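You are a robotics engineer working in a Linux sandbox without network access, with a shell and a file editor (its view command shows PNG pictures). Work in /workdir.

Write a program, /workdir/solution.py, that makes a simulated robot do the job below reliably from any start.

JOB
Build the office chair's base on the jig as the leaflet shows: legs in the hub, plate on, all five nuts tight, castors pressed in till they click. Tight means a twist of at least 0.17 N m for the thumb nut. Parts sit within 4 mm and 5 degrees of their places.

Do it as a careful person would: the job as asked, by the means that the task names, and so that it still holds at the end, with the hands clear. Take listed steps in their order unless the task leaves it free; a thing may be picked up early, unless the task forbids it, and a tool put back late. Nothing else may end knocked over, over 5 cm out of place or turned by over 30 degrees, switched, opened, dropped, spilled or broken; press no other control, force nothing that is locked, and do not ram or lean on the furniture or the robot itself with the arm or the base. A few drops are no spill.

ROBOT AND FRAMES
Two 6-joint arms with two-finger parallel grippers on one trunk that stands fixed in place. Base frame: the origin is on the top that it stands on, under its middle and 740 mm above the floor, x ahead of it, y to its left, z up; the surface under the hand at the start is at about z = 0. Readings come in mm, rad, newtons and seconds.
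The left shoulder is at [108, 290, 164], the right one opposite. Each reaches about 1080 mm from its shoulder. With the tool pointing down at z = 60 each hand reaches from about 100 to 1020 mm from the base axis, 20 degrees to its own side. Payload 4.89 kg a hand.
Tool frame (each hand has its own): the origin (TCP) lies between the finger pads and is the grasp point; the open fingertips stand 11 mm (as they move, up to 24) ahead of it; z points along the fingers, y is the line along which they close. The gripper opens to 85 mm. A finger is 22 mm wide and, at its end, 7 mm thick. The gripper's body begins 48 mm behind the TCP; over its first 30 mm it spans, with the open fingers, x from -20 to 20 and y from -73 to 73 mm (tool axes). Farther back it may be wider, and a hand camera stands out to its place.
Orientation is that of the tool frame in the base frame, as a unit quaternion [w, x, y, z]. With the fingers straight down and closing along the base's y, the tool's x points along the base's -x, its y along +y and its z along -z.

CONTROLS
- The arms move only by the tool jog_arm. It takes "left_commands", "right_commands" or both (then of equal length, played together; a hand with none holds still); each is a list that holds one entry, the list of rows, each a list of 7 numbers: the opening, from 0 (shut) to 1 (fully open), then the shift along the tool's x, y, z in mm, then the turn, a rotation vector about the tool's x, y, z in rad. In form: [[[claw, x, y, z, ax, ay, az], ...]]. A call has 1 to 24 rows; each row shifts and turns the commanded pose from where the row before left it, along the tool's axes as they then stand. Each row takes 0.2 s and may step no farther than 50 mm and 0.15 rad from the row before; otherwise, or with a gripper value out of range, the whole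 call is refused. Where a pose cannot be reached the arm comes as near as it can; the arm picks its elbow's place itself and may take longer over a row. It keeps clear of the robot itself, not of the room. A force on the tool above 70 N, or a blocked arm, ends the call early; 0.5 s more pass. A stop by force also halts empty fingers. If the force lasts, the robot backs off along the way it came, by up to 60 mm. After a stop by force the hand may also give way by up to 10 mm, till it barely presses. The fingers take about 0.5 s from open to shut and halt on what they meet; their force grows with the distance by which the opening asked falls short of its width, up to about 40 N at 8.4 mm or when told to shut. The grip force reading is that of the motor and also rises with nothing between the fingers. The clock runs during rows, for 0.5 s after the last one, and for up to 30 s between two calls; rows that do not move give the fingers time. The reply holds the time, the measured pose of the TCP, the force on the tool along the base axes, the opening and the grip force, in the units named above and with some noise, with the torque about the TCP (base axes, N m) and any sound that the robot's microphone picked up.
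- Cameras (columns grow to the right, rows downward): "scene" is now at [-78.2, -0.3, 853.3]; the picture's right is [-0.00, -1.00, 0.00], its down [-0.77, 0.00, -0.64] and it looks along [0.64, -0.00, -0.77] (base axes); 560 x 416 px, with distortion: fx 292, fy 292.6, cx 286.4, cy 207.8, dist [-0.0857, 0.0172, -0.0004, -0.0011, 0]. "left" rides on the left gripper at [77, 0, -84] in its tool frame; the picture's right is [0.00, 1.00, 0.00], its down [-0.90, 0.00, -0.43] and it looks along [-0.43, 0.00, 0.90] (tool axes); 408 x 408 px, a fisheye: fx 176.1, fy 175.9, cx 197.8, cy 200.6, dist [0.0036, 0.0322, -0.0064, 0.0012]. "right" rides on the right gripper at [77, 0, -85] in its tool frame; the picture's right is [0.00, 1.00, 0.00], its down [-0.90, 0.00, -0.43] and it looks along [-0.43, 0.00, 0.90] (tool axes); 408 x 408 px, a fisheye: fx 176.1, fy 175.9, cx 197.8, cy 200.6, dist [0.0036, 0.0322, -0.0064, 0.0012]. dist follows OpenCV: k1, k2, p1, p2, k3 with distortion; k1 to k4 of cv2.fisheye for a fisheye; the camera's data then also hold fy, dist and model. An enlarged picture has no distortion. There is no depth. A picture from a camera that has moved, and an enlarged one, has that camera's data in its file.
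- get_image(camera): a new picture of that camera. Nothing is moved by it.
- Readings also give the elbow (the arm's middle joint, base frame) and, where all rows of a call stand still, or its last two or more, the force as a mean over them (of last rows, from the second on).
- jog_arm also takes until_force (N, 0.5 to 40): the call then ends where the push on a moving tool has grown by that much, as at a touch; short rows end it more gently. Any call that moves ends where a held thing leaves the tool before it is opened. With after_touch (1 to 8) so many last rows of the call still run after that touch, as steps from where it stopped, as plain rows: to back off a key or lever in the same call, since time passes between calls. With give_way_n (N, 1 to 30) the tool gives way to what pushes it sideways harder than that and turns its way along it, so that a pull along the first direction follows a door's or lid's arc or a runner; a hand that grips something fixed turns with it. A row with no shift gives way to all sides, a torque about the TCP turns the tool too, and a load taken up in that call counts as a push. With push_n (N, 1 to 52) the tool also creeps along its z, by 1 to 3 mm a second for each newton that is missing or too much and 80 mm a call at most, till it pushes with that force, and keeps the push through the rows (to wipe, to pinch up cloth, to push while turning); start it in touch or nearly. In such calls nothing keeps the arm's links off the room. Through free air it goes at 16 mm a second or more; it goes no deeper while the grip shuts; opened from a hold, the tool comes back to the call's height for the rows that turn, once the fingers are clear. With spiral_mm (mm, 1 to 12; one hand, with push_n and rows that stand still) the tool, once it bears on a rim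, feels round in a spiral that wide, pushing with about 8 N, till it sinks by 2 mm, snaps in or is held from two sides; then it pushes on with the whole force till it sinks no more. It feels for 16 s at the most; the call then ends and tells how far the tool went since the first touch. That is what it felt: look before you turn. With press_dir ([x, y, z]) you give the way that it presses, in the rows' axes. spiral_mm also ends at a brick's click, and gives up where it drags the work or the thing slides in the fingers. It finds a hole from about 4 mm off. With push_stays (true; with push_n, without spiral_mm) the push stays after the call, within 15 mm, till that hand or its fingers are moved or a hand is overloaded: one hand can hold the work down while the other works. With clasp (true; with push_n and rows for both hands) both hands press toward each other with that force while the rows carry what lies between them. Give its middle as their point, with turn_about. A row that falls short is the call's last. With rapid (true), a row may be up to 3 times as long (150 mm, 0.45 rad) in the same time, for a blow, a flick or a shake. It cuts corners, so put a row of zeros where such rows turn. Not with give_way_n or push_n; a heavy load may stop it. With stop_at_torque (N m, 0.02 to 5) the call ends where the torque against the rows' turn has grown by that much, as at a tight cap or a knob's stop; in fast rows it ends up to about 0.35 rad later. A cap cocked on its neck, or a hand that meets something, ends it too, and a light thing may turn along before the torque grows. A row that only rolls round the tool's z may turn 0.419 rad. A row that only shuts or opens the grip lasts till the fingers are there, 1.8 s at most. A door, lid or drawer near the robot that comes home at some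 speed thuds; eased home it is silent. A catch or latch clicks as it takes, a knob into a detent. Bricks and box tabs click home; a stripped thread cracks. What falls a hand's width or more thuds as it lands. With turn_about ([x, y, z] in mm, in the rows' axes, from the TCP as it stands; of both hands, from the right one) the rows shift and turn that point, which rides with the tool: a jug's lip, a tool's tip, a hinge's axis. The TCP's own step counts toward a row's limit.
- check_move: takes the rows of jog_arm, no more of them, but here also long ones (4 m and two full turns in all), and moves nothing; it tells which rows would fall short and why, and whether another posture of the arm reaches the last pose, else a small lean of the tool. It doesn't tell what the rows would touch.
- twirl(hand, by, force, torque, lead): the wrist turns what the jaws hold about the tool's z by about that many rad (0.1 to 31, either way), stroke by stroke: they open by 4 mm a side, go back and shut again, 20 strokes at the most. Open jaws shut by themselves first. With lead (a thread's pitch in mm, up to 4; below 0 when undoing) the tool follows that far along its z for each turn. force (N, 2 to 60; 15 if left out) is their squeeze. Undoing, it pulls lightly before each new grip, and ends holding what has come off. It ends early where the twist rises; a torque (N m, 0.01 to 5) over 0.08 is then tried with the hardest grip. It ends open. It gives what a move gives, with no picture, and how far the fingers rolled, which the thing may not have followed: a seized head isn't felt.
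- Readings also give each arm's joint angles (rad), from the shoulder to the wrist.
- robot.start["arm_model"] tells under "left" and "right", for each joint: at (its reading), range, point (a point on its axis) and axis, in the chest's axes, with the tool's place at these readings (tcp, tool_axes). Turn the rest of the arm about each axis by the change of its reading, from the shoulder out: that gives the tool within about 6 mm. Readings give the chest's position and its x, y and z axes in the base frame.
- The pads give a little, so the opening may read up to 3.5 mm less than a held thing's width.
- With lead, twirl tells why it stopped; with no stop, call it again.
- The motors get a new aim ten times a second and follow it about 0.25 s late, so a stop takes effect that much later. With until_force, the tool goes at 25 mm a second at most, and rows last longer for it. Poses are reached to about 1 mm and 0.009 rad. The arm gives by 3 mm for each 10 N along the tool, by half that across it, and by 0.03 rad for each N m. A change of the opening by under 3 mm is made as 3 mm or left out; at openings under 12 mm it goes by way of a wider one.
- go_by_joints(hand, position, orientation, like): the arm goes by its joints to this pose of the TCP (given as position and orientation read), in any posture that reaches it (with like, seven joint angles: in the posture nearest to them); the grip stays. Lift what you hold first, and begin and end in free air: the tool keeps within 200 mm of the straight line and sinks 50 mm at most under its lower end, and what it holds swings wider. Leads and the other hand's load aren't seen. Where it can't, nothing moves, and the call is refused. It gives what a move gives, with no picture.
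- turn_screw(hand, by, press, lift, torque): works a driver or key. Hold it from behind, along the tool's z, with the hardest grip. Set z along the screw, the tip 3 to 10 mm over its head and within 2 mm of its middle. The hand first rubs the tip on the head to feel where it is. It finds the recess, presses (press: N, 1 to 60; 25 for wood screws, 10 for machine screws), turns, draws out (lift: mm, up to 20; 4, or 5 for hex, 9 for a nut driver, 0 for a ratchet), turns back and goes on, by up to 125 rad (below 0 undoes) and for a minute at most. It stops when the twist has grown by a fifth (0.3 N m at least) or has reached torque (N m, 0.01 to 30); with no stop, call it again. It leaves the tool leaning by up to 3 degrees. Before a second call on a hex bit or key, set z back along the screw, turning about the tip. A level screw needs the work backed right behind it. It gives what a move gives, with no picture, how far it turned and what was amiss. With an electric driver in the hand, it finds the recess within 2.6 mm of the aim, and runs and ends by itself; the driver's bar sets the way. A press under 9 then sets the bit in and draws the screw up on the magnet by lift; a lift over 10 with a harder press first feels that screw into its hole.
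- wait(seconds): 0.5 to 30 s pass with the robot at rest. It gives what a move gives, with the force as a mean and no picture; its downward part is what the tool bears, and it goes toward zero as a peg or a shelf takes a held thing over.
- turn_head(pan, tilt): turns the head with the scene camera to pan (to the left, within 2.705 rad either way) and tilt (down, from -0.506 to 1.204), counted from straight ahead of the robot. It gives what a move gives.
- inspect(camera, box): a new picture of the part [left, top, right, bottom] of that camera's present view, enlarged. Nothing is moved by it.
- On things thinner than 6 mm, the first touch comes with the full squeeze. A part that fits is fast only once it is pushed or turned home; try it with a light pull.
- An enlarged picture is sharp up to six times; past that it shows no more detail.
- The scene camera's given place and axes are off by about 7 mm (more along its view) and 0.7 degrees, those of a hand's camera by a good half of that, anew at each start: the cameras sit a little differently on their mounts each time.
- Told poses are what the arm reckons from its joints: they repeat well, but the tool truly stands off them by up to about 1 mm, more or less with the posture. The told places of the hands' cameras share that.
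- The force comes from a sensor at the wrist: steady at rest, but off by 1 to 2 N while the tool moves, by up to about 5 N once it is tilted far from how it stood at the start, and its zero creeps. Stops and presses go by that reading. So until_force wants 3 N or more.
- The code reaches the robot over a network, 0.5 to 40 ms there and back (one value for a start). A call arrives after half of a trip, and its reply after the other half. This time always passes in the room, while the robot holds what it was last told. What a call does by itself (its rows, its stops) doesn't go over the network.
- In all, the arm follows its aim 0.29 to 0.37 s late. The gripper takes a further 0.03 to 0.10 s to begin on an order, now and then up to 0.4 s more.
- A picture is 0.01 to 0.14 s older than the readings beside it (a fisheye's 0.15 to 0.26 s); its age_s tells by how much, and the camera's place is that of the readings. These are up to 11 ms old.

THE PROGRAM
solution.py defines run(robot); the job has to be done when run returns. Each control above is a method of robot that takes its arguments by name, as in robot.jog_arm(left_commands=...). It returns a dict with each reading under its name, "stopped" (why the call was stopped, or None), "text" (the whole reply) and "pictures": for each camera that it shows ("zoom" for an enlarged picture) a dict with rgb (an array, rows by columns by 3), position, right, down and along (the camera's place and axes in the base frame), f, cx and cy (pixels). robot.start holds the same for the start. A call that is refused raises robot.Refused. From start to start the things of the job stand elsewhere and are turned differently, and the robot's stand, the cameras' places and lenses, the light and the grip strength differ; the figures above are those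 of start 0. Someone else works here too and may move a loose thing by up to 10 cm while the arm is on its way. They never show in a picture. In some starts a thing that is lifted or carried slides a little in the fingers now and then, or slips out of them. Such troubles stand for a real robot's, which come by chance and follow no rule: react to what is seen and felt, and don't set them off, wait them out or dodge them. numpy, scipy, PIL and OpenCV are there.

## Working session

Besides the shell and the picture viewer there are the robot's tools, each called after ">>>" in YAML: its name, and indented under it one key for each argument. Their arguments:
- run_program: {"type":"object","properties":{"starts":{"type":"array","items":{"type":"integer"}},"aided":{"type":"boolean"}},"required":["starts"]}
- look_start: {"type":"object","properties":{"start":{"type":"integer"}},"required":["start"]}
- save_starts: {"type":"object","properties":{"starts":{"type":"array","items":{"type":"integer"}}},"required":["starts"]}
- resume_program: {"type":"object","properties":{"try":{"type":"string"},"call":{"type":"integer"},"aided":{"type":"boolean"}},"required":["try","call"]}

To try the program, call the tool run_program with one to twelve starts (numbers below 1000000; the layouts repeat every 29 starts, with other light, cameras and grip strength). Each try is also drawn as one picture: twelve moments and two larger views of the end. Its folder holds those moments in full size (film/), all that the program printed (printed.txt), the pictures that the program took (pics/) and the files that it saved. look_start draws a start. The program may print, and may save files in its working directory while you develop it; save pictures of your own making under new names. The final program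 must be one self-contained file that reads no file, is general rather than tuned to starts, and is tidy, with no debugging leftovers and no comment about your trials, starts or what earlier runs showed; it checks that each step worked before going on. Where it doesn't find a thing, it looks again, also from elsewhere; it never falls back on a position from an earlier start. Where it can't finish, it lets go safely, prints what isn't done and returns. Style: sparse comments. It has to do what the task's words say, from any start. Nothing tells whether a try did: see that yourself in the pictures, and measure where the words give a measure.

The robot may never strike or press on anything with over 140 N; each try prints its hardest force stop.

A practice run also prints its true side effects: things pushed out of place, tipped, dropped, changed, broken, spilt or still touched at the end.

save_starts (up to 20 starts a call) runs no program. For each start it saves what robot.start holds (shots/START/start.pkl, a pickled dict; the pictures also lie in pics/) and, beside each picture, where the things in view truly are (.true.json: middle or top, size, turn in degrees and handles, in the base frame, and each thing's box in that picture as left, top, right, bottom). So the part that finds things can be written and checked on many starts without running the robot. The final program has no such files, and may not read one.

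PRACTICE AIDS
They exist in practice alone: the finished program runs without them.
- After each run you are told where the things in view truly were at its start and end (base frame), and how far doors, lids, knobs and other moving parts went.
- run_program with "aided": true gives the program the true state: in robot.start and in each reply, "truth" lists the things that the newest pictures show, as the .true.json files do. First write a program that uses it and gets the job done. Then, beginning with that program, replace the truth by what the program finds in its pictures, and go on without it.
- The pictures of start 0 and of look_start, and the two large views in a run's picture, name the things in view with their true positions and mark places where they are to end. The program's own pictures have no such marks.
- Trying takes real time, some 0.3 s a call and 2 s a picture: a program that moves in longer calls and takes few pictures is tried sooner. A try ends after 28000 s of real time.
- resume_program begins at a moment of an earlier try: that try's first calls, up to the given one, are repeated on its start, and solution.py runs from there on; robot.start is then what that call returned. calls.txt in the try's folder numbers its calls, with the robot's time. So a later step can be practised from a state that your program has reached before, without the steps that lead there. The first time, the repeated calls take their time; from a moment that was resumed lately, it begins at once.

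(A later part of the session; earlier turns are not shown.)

```bash
cd /workdir/dev; ls; wc -l src/*; cat src/h_job.py
```

```text
build.py
cal.py
cal10L.npy
cal10R.npy
e1.py
e10.py
e11.py
e12.py
e2.py
e3.py
e4.py
e5.py
e6.py
e7.py
e8.py
e9.py
ed.py
f1.py
f2.py
f3.py
geo.py
hooks.py
leaflets.pkl
lf.py
lib.py
mk_layouts.py
mont.py
notwirl.py
o1.txt
o2.txt
shapes_fit.py
src
src_v1
src_v2
t1.py
t10.py
t11.py
t12.py
t13.py
t14.py
t15.py
t16.py
t17.py
t18.py
t2.py
t3.py
t4.py
t5.py
t6.py
t7.py
t8.py
t9.py
x0.py
   79 src/a_geometry.py
  101 src/b_shapes.py
  128 src/c_models.py
  198 src/d_vision.py
  278 src/e_arm.py
  206 src/f_bench.py
  110 src/g_grasps.py
  489 src/h_job.py
 1589 total


# ---------------------------------------------------------------- handling

# entry: the height over its seat at which a part first meets it; focus, radius: what to look at for that
Joint = namedtuple("Joint", "entry focus radius")
JOINTS = {LEG: Joint(39, (60, 0, -15), 85), PLATE: Joint(10, (0, 0, -5), 90),
          NUT: Joint(2, (0, 0, 0), 50), CASTOR: Joint(22, (8, 0, 10), 68)}
THREAD = 5.3
TORQUE = 0.26


def name(thing):
    return KINDS[thing.shape].name if thing.shape in KINDS else "leaflet"


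def seated(pose, goal):
    step = untwist(inv(goal) @ pose)
    return norm(step[:2]) < 3.5 and -7 < step[2] < 3.5 and np.degrees(norm(step[3:])) < 9


class Hands:
    """Looks at, takes, fits and lets go of single things."""

    def __init__(self, robot):
        self.bench = Bench(robot)

    def look_at(self, point, distance):
        """Surveys the bench around a point with whichever camera gets there."""
        bench = self.bench
        for arm in bench.arms[::1 if point[1] > 0 else -1]:
            if arm.regard(point, distance):
                return bench.survey(arm)

    def study(self, arm, thing):
        """Measures a loose thing from two sides; tells whether it is still there."""
        bench, kind = self.bench, KINDS[thing.shape]
        arm = next((arm for arm in (arm, arm.other) if arm.regard(thing.centre, kind.distance)), None)
        if arm is None:
            raise Trouble(f"no camera can be brought to the {kind.name}")
        bench.survey(arm)
        if thing not in bench.things:
            return False
        pictures = [arm.picture(thing.centre, thing.shape.radius + 12)]
        if arm.regard(thing.centre, kind.distance, 30, unlike=pictures[0].eye):
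            pictures.append(arm.picture(thing.centre, thing.shape.radius + 12))
        scenery = bench.around(thing)
        thing.pose, share, _ = likeliest([fit(thing.shape, thing.pose, pictures, (5, 5, 3, 5, 5, 10), scenery=scenery),
                                          bench.recognise(kind, thing.centre, pictures, scenery)])
        if share < SURE:
            bench.things.remove(thing)
        return share >= SURE

    def glance(self, arm, thing, slack=(1.5, 1.5, 0.1, 0.3, 0.3, 1)):
        """Fits the thing to one picture; the slack is across and along the line of sight."""
        picture = arm.picture(thing.centre, thing.shape.radius + 8)
        sight = Rotation.align_vectors([unit(thing.centre - picture.eye)], [[0, 0, 1]])[0].as_matrix()
        return fit(thing.shape, thing.pose, [picture], slack, (3, 1.5, 0.8), self.bench.around(thing), frame(thing.centre, sight))

    def approach(self, arm, thing, grasp):
        """Brings the open fingers round the thing, after a last look at it."""
        arm.claw = (grasp.width + PLAY) / 85
        arm.travel(thing.pose @ grasp.pose @ shift(z=-BACK))
        if thing.shape in KINDS:
            pose, share, _ = self.glance(arm, thing)
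            if share < SURE:
                raise Trouble(f"the {name(thing)} is no longer where it was")
            thing.pose = pose
        if arm.line(thing.pose @ grasp.pose, stride=5, rest=1, until_force=8):
            arm.back_off()
            raise Trouble(f"the fingers met something by the {name(thing)}")

    def take(self, arm, thing, grasp):
        self.approach(arm, thing, grasp)
        arm.grip(0)
        arm.load, arm.hold, arm.grasp = thing, inv(grasp.pose), grasp
        if thing.shape in KINDS and abs(arm.width - grasp.width) > 5:
            arm.let_go()
            raise Trouble(f"the fingers did not close well on the {name(thing)}")

    def lift(self, arm):
        if arm.line(shift(z=BACK) @ arm.aim, stride=5, until_force=14) and arm.holding:
            thing = arm.let_go()
            raise Trouble(f"the {name(thing)} is caught")
        arm.check_load()

    def measure_hold(self, arm):
        """Finds how the part sits in the fingers, where it may have slid; gives the picture."""
        arm.check_load()
        thing, joint, tool = arm.load, JOINTS[arm.load.shape], arm.pose
        picture = arm.picture(carry(tool @ arm.hold, joint.focus), joint.radius)
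        slack = (2, 0.4, 2, 1.5, 3, 2)
        found = [fit(thing.shape, tool @ arm.hold, [picture], slack, pivot=tool)]
        if found[0].share < 0.7:
            slid = [tool @ shift(x, 0, z) @ turn("y", angle) @ arm.hold
                    for x, z, angle in itertools.product(range(-12, 13, 3), range(-9, 16, 3), range(-24, 25, 4))]
            found += [fit(thing.shape, pose, [picture], slack, pivot=tool) for pose in search(thing.shape, slid, [picture], 0, 2.5)]
        thing.pose, share, _ = likeliest(found)
        if share < 0.4:
            raise Trouble(f"the {name(thing)} does not show clearly in the fingers")
        arm.hold = inv(tool) @ thing.pose
        return picture

    def hover(self, arm, place, height):
        """Holds the part over the place; gives the place as the hand's camera sees it."""
        for _ in range(3):
            before = arm.hold
            arm.travel(shift(z=height) @ place.pose @ inv(arm.hold))
            picture = self.measure_hold(arm)
            if np.max(np.divide(apart(before, arm.hold), (5, 6))) < 1:
                break
            grasp = Grasp(inv(arm.hold), arm.width, 0)
            if awkwardness(arm, [place.pose], [grasp], without(self.bench.things, arm.load)).min() == np.inf:
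                raise Trouble(f"the {name(arm.load)} has slid too far in the fingers")
        base = place.base
        if base is None:
            return place.pose
        scenery = [thing for thing in self.bench.around() if thing.shape is not base.shape]
        pose, share, _ = fit(base.shape, base.pose, [picture], (1.5, 1.5, 0.1, 0.05, 0.05, 0.3), (3, 1.5, 0.8), scenery,
                             shift(*carry(place.pose, JOINTS[arm.load.shape].focus)))
        return pose @ inv(base.pose) @ place.pose if share > 0.35 else place.pose

    def set_down(self, arm, place):
        goal = self.hover(arm, place, 30) @ inv(arm.hold)
        arm.line(shift(z=-8) @ goal, stride=3, until_force=4)
        arm.let_go()

    def insert(self, arm, place):
        """Lowers the held part into its seat and feels for the way in where it bears on the rim."""
        entry = JOINTS[arm.load.shape].entry

        def height():
            arm.check_load()
            return (inv(goal) @ arm.pose @ arm.hold)[2, 3]

        for _ in range(3):
            goal = self.hover(arm, place, entry + 16)
            arm.line(shift(z=entry + 5) @ goal @ inv(arm.hold), rest=1)
            arm.line(shift(z=-3) @ goal @ inv(arm.hold), stride=2.5 if entry > 5 else 1, until_force=5 if entry > 5 else 3)
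            if height() > 3.5:
                arm.press(11, spiral_mm=4)
            if height() > 3.5:
                self.measure_hold(arm)
            if height() <= 3.5:
                return
            arm.line(shift(z=entry + 16 - height()) @ arm.aim, stride=5)
        raise Trouble(f"the {name(arm.load)} does not go into its seat")

    def press_home(self, arm):
        """Presses the held castor ever harder; tells whether it clicked."""
        top, self.bench.heard = arm.pose[2, 3], ""
        for force in range(18, 53, 4):
            arm.press(force)
            clicked = "snap" in self.bench.heard or "click" in self.bench.heard
            if clicked or arm.pose[2, 3] < top - 7:
                break
        arm.press(2)
        return clicked

    def twirl(self, arm, angle):
        """Turns the nut between the fingers until it resists or has made this angle; gives why it stopped."""
        rolled, stopped = 0.0, None
        while not stopped and rolled < abs(angle) - 1:
            reply = self.bench.call("twirl", hand=arm.side, by=float(np.sign(angle) * min(31, abs(angle) - rolled)),
                                    lead=float(np.sign(angle)), torque=TORQUE if angle > 0 else 2 * TORQUE)
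            rolled, stopped = rolled + max(abs(reply.get("fingers rolled", 0)), 1), reply["stopped"]
        arm.aim = arm.pose
        arm.grip(24 + PLAY)
        arm.back_off()
        return stopped or ""

    def tighten(self, nut, seat):
        """Runs the nut down its stud to the torque, and sees that it has come down on the plate."""
        bench = self.bench
        nut.pose = seat @ shift(z=np.clip((inv(seat) @ nut.pose)[2, 3], 0, THREAD)) @ turn("z", heading(inv(seat) @ nut.pose))
        grasps = [grasp for grasp in GRASPS[NUT] if lean(grasp.pose) > 179 and grasp.cost < 1]
        costs = [awkwardness(arm, [nut.pose], grasps, without(bench.things, nut))[0]
                 + norm(arm.solve(nut.pose @ np.array([grasp.pose for grasp in grasps]))[0] - arm.joints, axis=1) / 4
                 for arm in bench.arms]
        k, g = np.unravel_index(np.argmin(costs), np.shape(costs))
        if costs[k][g] == np.inf:
            raise Trouble("no hand gets straight over the thumb nut")
        arm = bench.arms[k]
        self.approach(arm, nut, grasps[g])
        above = nut.pose @ grasps[g].pose @ shift(z=-BACK)
        stopped = self.twirl(arm, 2 * np.pi * (THREAD + 2.5))
        arm.travel(above)
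        picture = arm.picture(nut.centre, NUT.radius + 10)
        nut.pose, share, _ = likeliest([fit(NUT, nut.pose @ shift(z=-drop) @ turn("z", angle), [picture], (0.3, 0.3, 2, 0.5, 0.5, 8),
                                            (2, 1.2, 0.8), bench.around(nut)) for drop in (0, 2.5, 5) for angle in (0, 15, 30)])
        if "torque" not in stopped or share < SURE:
            raise Trouble("the thumb nut did not come tight")
        if (inv(seat) @ nut.pose)[2, 3] > THREAD / 2:
            self.approach(arm, nut, min(grasps, key=lambda grasp: apart(nut.pose @ grasp.pose, above)[1]))
            self.twirl(arm, -2 * np.pi * (THREAD / 2 + 1))
            raise Trouble("the thumb nut stuck above the plate")

    def measure_leaflet(self):
        bench, pictures = self.bench, []
        for arm, y in ((bench.right, -80), (bench.left, 80)):
            if arm.regard(carry(bench.leaflet.pose, (50, y, 0)), 520):
                pictures.append(arm.picture())
        if pictures:
            bench.find_leaflet(pictures)

    def leaflet_move(self, goal):
        return plan(self.bench.arms, self.bench.things, [self.bench.leaflet], [Place(goal)], [], Counter())

    def slide_leaflet(self, goal):
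        cost, leaflet, arm, grasp, _ = self.leaflet_move(goal)
        if cost == np.inf:
            raise Trouble("the leaflet is out of reach")
        self.take(arm, leaflet, grasp)
        for pose in (shift(z=4) @ leaflet.pose, shift(z=4) @ goal, goal):
            if arm.line(pose @ grasp.pose, stride=5, until_force=8):
                break
        arm.let_go()
        self.measure_leaflet()
        if apart(leaflet.pose, goal)[0] > 15:
            raise Trouble("the leaflet did not slide to where it should")


# ---------------------------------------------------------------- the job

SWIVEL_COST = 40.0
ATTEMPTS = 7


class Job(Hands):
    def __init__(self, robot):
        super().__init__(robot)
        self.dislikes, self.move, self.leaflet_home = Counter(), None, None
        self.steps = [("finding the jig", self.get_bearings)]
        self.steps += [(f"leg {n}", self.fit_leg, FIFTHS[k]) for n, k in enumerate((1, 2, 0, 3, 4), 1)]
        self.steps += [("clamp plate", self.fit_plate)]
        self.steps += [(f"thumb nut {n}", self.fit_nut, FIFTHS[k]) for n, k in enumerate((0, 2, 4, 1, 3), 1)]
        self.steps += [(f"castor {n}", self.fit_castor, FIFTHS[k]) for n, k in enumerate((0, 4, 1, 3, 2), 1)]

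    def get_bearings(self):
        bench = self.bench
        bench.find_jig()
        self.measure_leaflet()
        self.leaflet_home = bench.leaflet.pose
        for arm, spots in ((bench.left, [(-20, 170), (-200, 380), (100, 400)]), (bench.right, [(-30, -400)])):
            bench.calibrate(arm)
            for x, y in spots:
                self.look_at(carry(bench.jig.pose, (x, y, 0)), 380)
        self.look_for(*KINDS.values())

    def look_for(self, *kinds):
        """Goes over the table until no part of these kinds is missing."""
        bench = self.bench
        spots = list(carry(bench.jig.pose, box((-330, -90, 150), range(-480, 481, 240), [0])))
        point = carry(bench.jig.pose, (0, -400 if bench.missing(LEGS) else 400, 0))
        while spots and any(bench.missing(kind) for kind in kinds):
            spots.sort(key=lambda spot: -norm(spot - point))
            self.look_at(spots.pop(), 280)

    def fit_leg(self, fifth):
        self.mount(LEGS, [Place(self.bench.hub.pose @ fifth, self.bench.hub)]).loose = False

    def fit_plate(self):
        self.mount(PLATES, [Place(self.bench.hub.pose @ fifth, self.bench.hub) for fifth in FIFTHS]).loose = False

    def fit_nut(self, fifth):
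        hub = self.bench.hub.pose
        seat = hub @ fifth @ STUD @ shift(z=3)
        nut = self.mount(NUTS, [Place(seat @ shift(z=THREAD) @ turn("z", angle), Thing(PLATE, hub)) for angle in range(0, 360, 15)])
        self.tighten(nut, seat)
        nut.loose = False

    def fit_castor(self, fifth):
        """The wheels trail outward as the leaflet draws them, unless no arm can set them so."""
        leg = Thing(LEG, self.bench.hub.pose @ fifth)
        self.mount(CASTORS, [Place(leg.pose @ SOCKET @ turn("z", angle), leg, SWIVEL_COST * (angle != 0))
                             for angle in range(0, 360, 30)]).loose = False

    def mount(self, kind, goals):
        """Brings a part of this kind to one of the goals, by as many moves as that takes."""
        bench = self.bench
        for _ in range(10):
            move = self.next_move(kind, goals)
            if move is None:
                continue
            _, thing, arm, grasp, place = self.move = move
            final = any(place is goal for goal in goals)
            there = final and seated(thing.pose, place.pose)
            if there and kind is not CASTORS:
                return thing
            self.take(arm, thing, grasp)
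            if not there:
                self.lift(arm)
                if place.base is None:
                    self.set_down(arm, place)
                    continue
                self.insert(arm, place)
            fast = not final or kind is not CASTORS or self.press_home(arm)
            arm.let_go()
            thing.pose = place.pose
            if not fast:
                self.dislikes.update({key: 20 for key in itertools.product(bench.arms, GRASPS[CASTOR]) if key[1].width != FLATS})
                raise Trouble("the castor did not click")
            if final:
                pose, share, _ = self.glance(arm, thing, (3, 3, 1.5, 1.5, 1.5, 20 if kind is NUTS else 3))
                if kind is not CASTORS and (share < SURE or not any(seated(pose, goal.pose) for goal in goals)):
                    raise Trouble(f"the {kind.name} does not lie in its seat")
                return thing
        raise Trouble(f"no {kind.name} could be brought to its seat")

    def next_move(self, kind, goals):
        """A move of a freshly measured part; None where the bench had to be changed or seen anew first."""
        bench, future = self.bench, Thing(kind.shape, goals[0].pose)
        hindering = [thing for thing in bench.loose() if self.crowds(thing, future)]
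        hindering += [thing for thing in bench.loose() if thing not in hindering and self.shuts_in(thing, future)]
        parts = [thing for thing in hindering if thing.shape is kind.shape][:1] or bench.loose(kind)
        if not parts:
            self.look_for(kind)
            if not bench.loose(kind):
                raise Trouble(f"a {kind.name} is missing")
            return None
        for thing in hindering:
            if thing not in parts:
                return self.put_aside(thing)
        move = self.best_move(bench.things, parts, goals)
        if move.cost > 2.5 * REGRASP_COST and self.make_room(move, parts, goals):
            return None
        if move.cost == np.inf:
            for thing in parts:
                self.study(bench.left if thing.centre[1] > 0 else bench.right, thing)
            raise Trouble(f"there is no way to take a {kind.name} to its seat")
        if not self.study(move.arm, move.thing):
            return None
        there = [goal for goal in goals if seated(move.thing.pose, goal.pose) and goal.cost < move.cost + 1]
        move = self.best_move(bench.things, [move.thing], there or goals)
        return move if move.cost < np.inf else None

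    def best_move(self, things, parts, goals):
        move = plan(self.bench.arms, things, parts, goals, [], self.dislikes)
        if move.cost < REGRASP_COST + 2:
            return move
        stops = self.open_places(parts[0], parts[0].shape is NUT) + self.free_sockets(parts)
        return plan(self.bench.arms, things, parts, goals, stops, self.dislikes)

    def crowds(self, thing, other):
        return gap(placed(thing.pose, thing.shape.skin()), [other]).min() < 6

    def shuts_in(self, thing, other):
        """Whether the thing would be much harder to take with the other beside it."""
        if gap(placed(thing.pose, thing.shape.skin()), [other], 130).min() > 120:
            return False
        grasps, fixed = GRASPS[thing.shape], [each for each in self.bench.things if not each.loose]
        now, later = (min(np.min(awkwardness(arm, [thing.pose], grasps, things) + [grasp.cost for grasp in grasps])
                          for arm in self.bench.arms) for things in (fixed, [*fixed, other]))
        return later > max(now + 3, 6)

    def open_places(self, thing, on_board=False):
        """Ways to lay the thing on the open table, or on the board between the legs."""
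        bench, radius = self.bench, thing.shape.radius
        things = bench.around(thing) + [Thing(LEG, bench.hub.pose @ fifth) for fifth in FIFTHS]
        points = carry(bench.jig.pose, box(np.arange(radius - 195, 265 - radius, 25), np.arange(radius - 560, 610 - radius, 25), [0]))
        room = np.min([gap(np.c_[points + (0, 0, z), 0 * points[:, 0]], things, radius + 70) for z in (6, 40, 75)], axis=0) - radius
        spots = []
        for k in np.argsort(norm(points - thing.centre, axis=1) / 15 - room):
            if len(spots) < 3 and room[k] > 10 and all(norm(points[k] - spot) > 180 for spot in spots):
                spots.append(points[k])
        for fifth in FIFTHS * on_board:
            point = carry(bench.jig.pose @ fifth, (-170, 0, 12))
            if all(norm(other.centre - point) > other.shape.radius + radius + 20 for other in without(bench.loose(), thing)):
                spots.append(point)
        ups = KINDS[thing.shape].ups[:{NUT: 3, CASTOR: 2}.get(thing.shape, 1)]
        return [Place(shift(*spot) @ turn("z", angle) @ resting(thing.shape, up), cost=0.3 * rank)
                for rank, spot in enumerate(spots) for up in ups for angle in range(0, 360, 60)]

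    def free_sockets(self, parts):
        bench = self.bench
        taken = [thing.pose[:3, 3] for thing in bench.things if thing.shape is CASTOR and [thing] != parts]
        legs = [Thing(LEG, bench.hub.pose @ fifth) for fifth in FIFTHS if parts[0].shape is CASTOR]
        return [Place(leg.pose @ SOCKET @ turn("z", angle), leg) for leg in legs for angle in range(0, 360, 45)
                if all(norm(point - (leg.pose @ SOCKET)[:3, 3]) > 30 for point in taken)]

    def put_aside(self, thing):
        bench = self.bench
        if not self.study(bench.left if thing.centre[1] > 0 else bench.right, thing):
            return
        places = self.open_places(thing)
        as_it_lies = resting(thing.shape, thing.pose[2, :3])
        places += [Place(shift(*carry(place.pose, thing.shape.centre)[:2]) @ turn("z", heading(place.pose)) @ as_it_lies, cost=4)
                   for place in places]
        move = plan(bench.arms, bench.things, [thing], places, [], self.dislikes) if places else None
        if move is None or move.cost == np.inf:
            raise Trouble(f"a {name(thing)} lies in the way and cannot be taken")
        self.move = move
        self.take(move.arm, thing, move.grasp)
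        self.lift(move.arm)
        self.set_down(move.arm, move.place)

    def in_the_way(self, goal):
        """The things that the leaflet would run into if it were slid to the goal."""
        leaflet = self.bench.leaflet
        swept = placed(between(leaflet.pose, goal, np.linspace(0, 1, 12)), np.c_[LEAFLET.edges[:, :3], 0 * LEAFLET.edges[:, 0]])
        return [thing for thing in self.bench.around(leaflet)
                if gap(swept.reshape(-1, 4), [thing]).min() < min(5, gap(swept[0], [thing]).min() - 1)]

    def move_leaflet(self, goal):
        for thing in self.in_the_way(goal):
            if thing in self.bench.loose():
                self.put_aside(thing)
        self.slide_leaflet(goal)

    def make_room(self, move, parts, goals):
        """Slides the leaflet aside or moves a neighbour away where that makes the job much easier."""
        bench = self.bench
        others = without(bench.things, bench.leaflet)
        least, best, best_pose = self.best_move(others, parts, goals).cost, move.cost - REGRASP_COST, None
        for x, y in sorted(itertools.product((0, -25), range(-200, 201, 40)), key=lambda step: abs(step[1]) - 9 * step[0]):
            if best < least + 2 or least == np.inf or x and best_pose is not None:
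                break
            pose = shift(*bench.jig.pose[:3, :2] @ (x, y)) @ self.leaflet_home
            met = self.in_the_way(pose)
            if all(thing.loose for thing in met) and self.leaflet_move(pose).cost < np.inf:
                cost = self.best_move([*others, Thing(LEAFLET, pose)], parts, goals).cost + 3 * len(met)
                if cost < best - 1:
                    best, best_pose = cost, pose
        if best_pose is not None:
            self.move_leaflet(best_pose)
            return True
        if move.cost == np.inf:
            points = np.array([goals[0].pose[:3, 3], *(part.centre for part in parts)])
            neighbours = [thing for thing in bench.loose() if thing not in parts]
            for thing in sorted(neighbours, key=lambda thing: norm(points - thing.centre, axis=1).min())[:4]:
                if self.best_move(without(bench.things, thing), parts, goals).cost < np.inf:
                    self.put_aside(thing)
                    return True
        return False

    def recover(self):
        """Empties the hands and looks again at where the trouble was."""
        bench = self.bench
        if self.move:
            self.dislikes[self.move.arm, self.move.grasp] += 2
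        for arm in bench.arms:
            point = arm.pose[:3, 3] * (1, 1, 0)
            if arm.load is bench.leaflet:
                arm.let_go()
            elif arm.holding:
                places = self.open_places(arm.load, arm.load.shape is NUT) + self.free_sockets([arm.load])
                costs = awkwardness(arm, [place.pose for place in places], [Grasp(inv(arm.hold), arm.width, 0)],
                                    without(bench.things, arm.load))[:, 0] + [place.cost for place in places]
                place = places[np.argmin(costs)]
                if place.base is None:
                    self.set_down(arm, place)
                else:
                    self.insert(arm, place)
                    arm.let_go()
            elif arm.load is not None:
                bench.things.remove(arm.load)
                arm.load = None
            if self.move and self.move.arm is arm:
                self.look_at(point, 300)
        self.move = None

    def attempt(self, label, action, *arguments):
        for _ in range(ATTEMPTS):
            try:
                self.recover()
                action(*arguments)
                self.move = None
                return True
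            except Trouble as trouble:
                print(f"{label}: {trouble}")
        return False

    def tidy_up(self):
        bench = self.bench
        if self.leaflet_home is not None and apart(bench.leaflet.pose, self.leaflet_home)[0] > 15:
            self.move_leaflet(self.leaflet_home)
        for arm in bench.arms:
            arm.claw = 1.0
            arm.make_way()


def run(robot):
    job = Job(robot)
    steps = job.steps
    while steps and job.attempt(*steps[0]):
        steps.pop(0)
    if not job.attempt("tidying up", job.tidy_up):
        steps.append(("tidying up",))
    print("Not done: " + ", ".join(step[0] for step in steps) if steps else "The base is built.")
```

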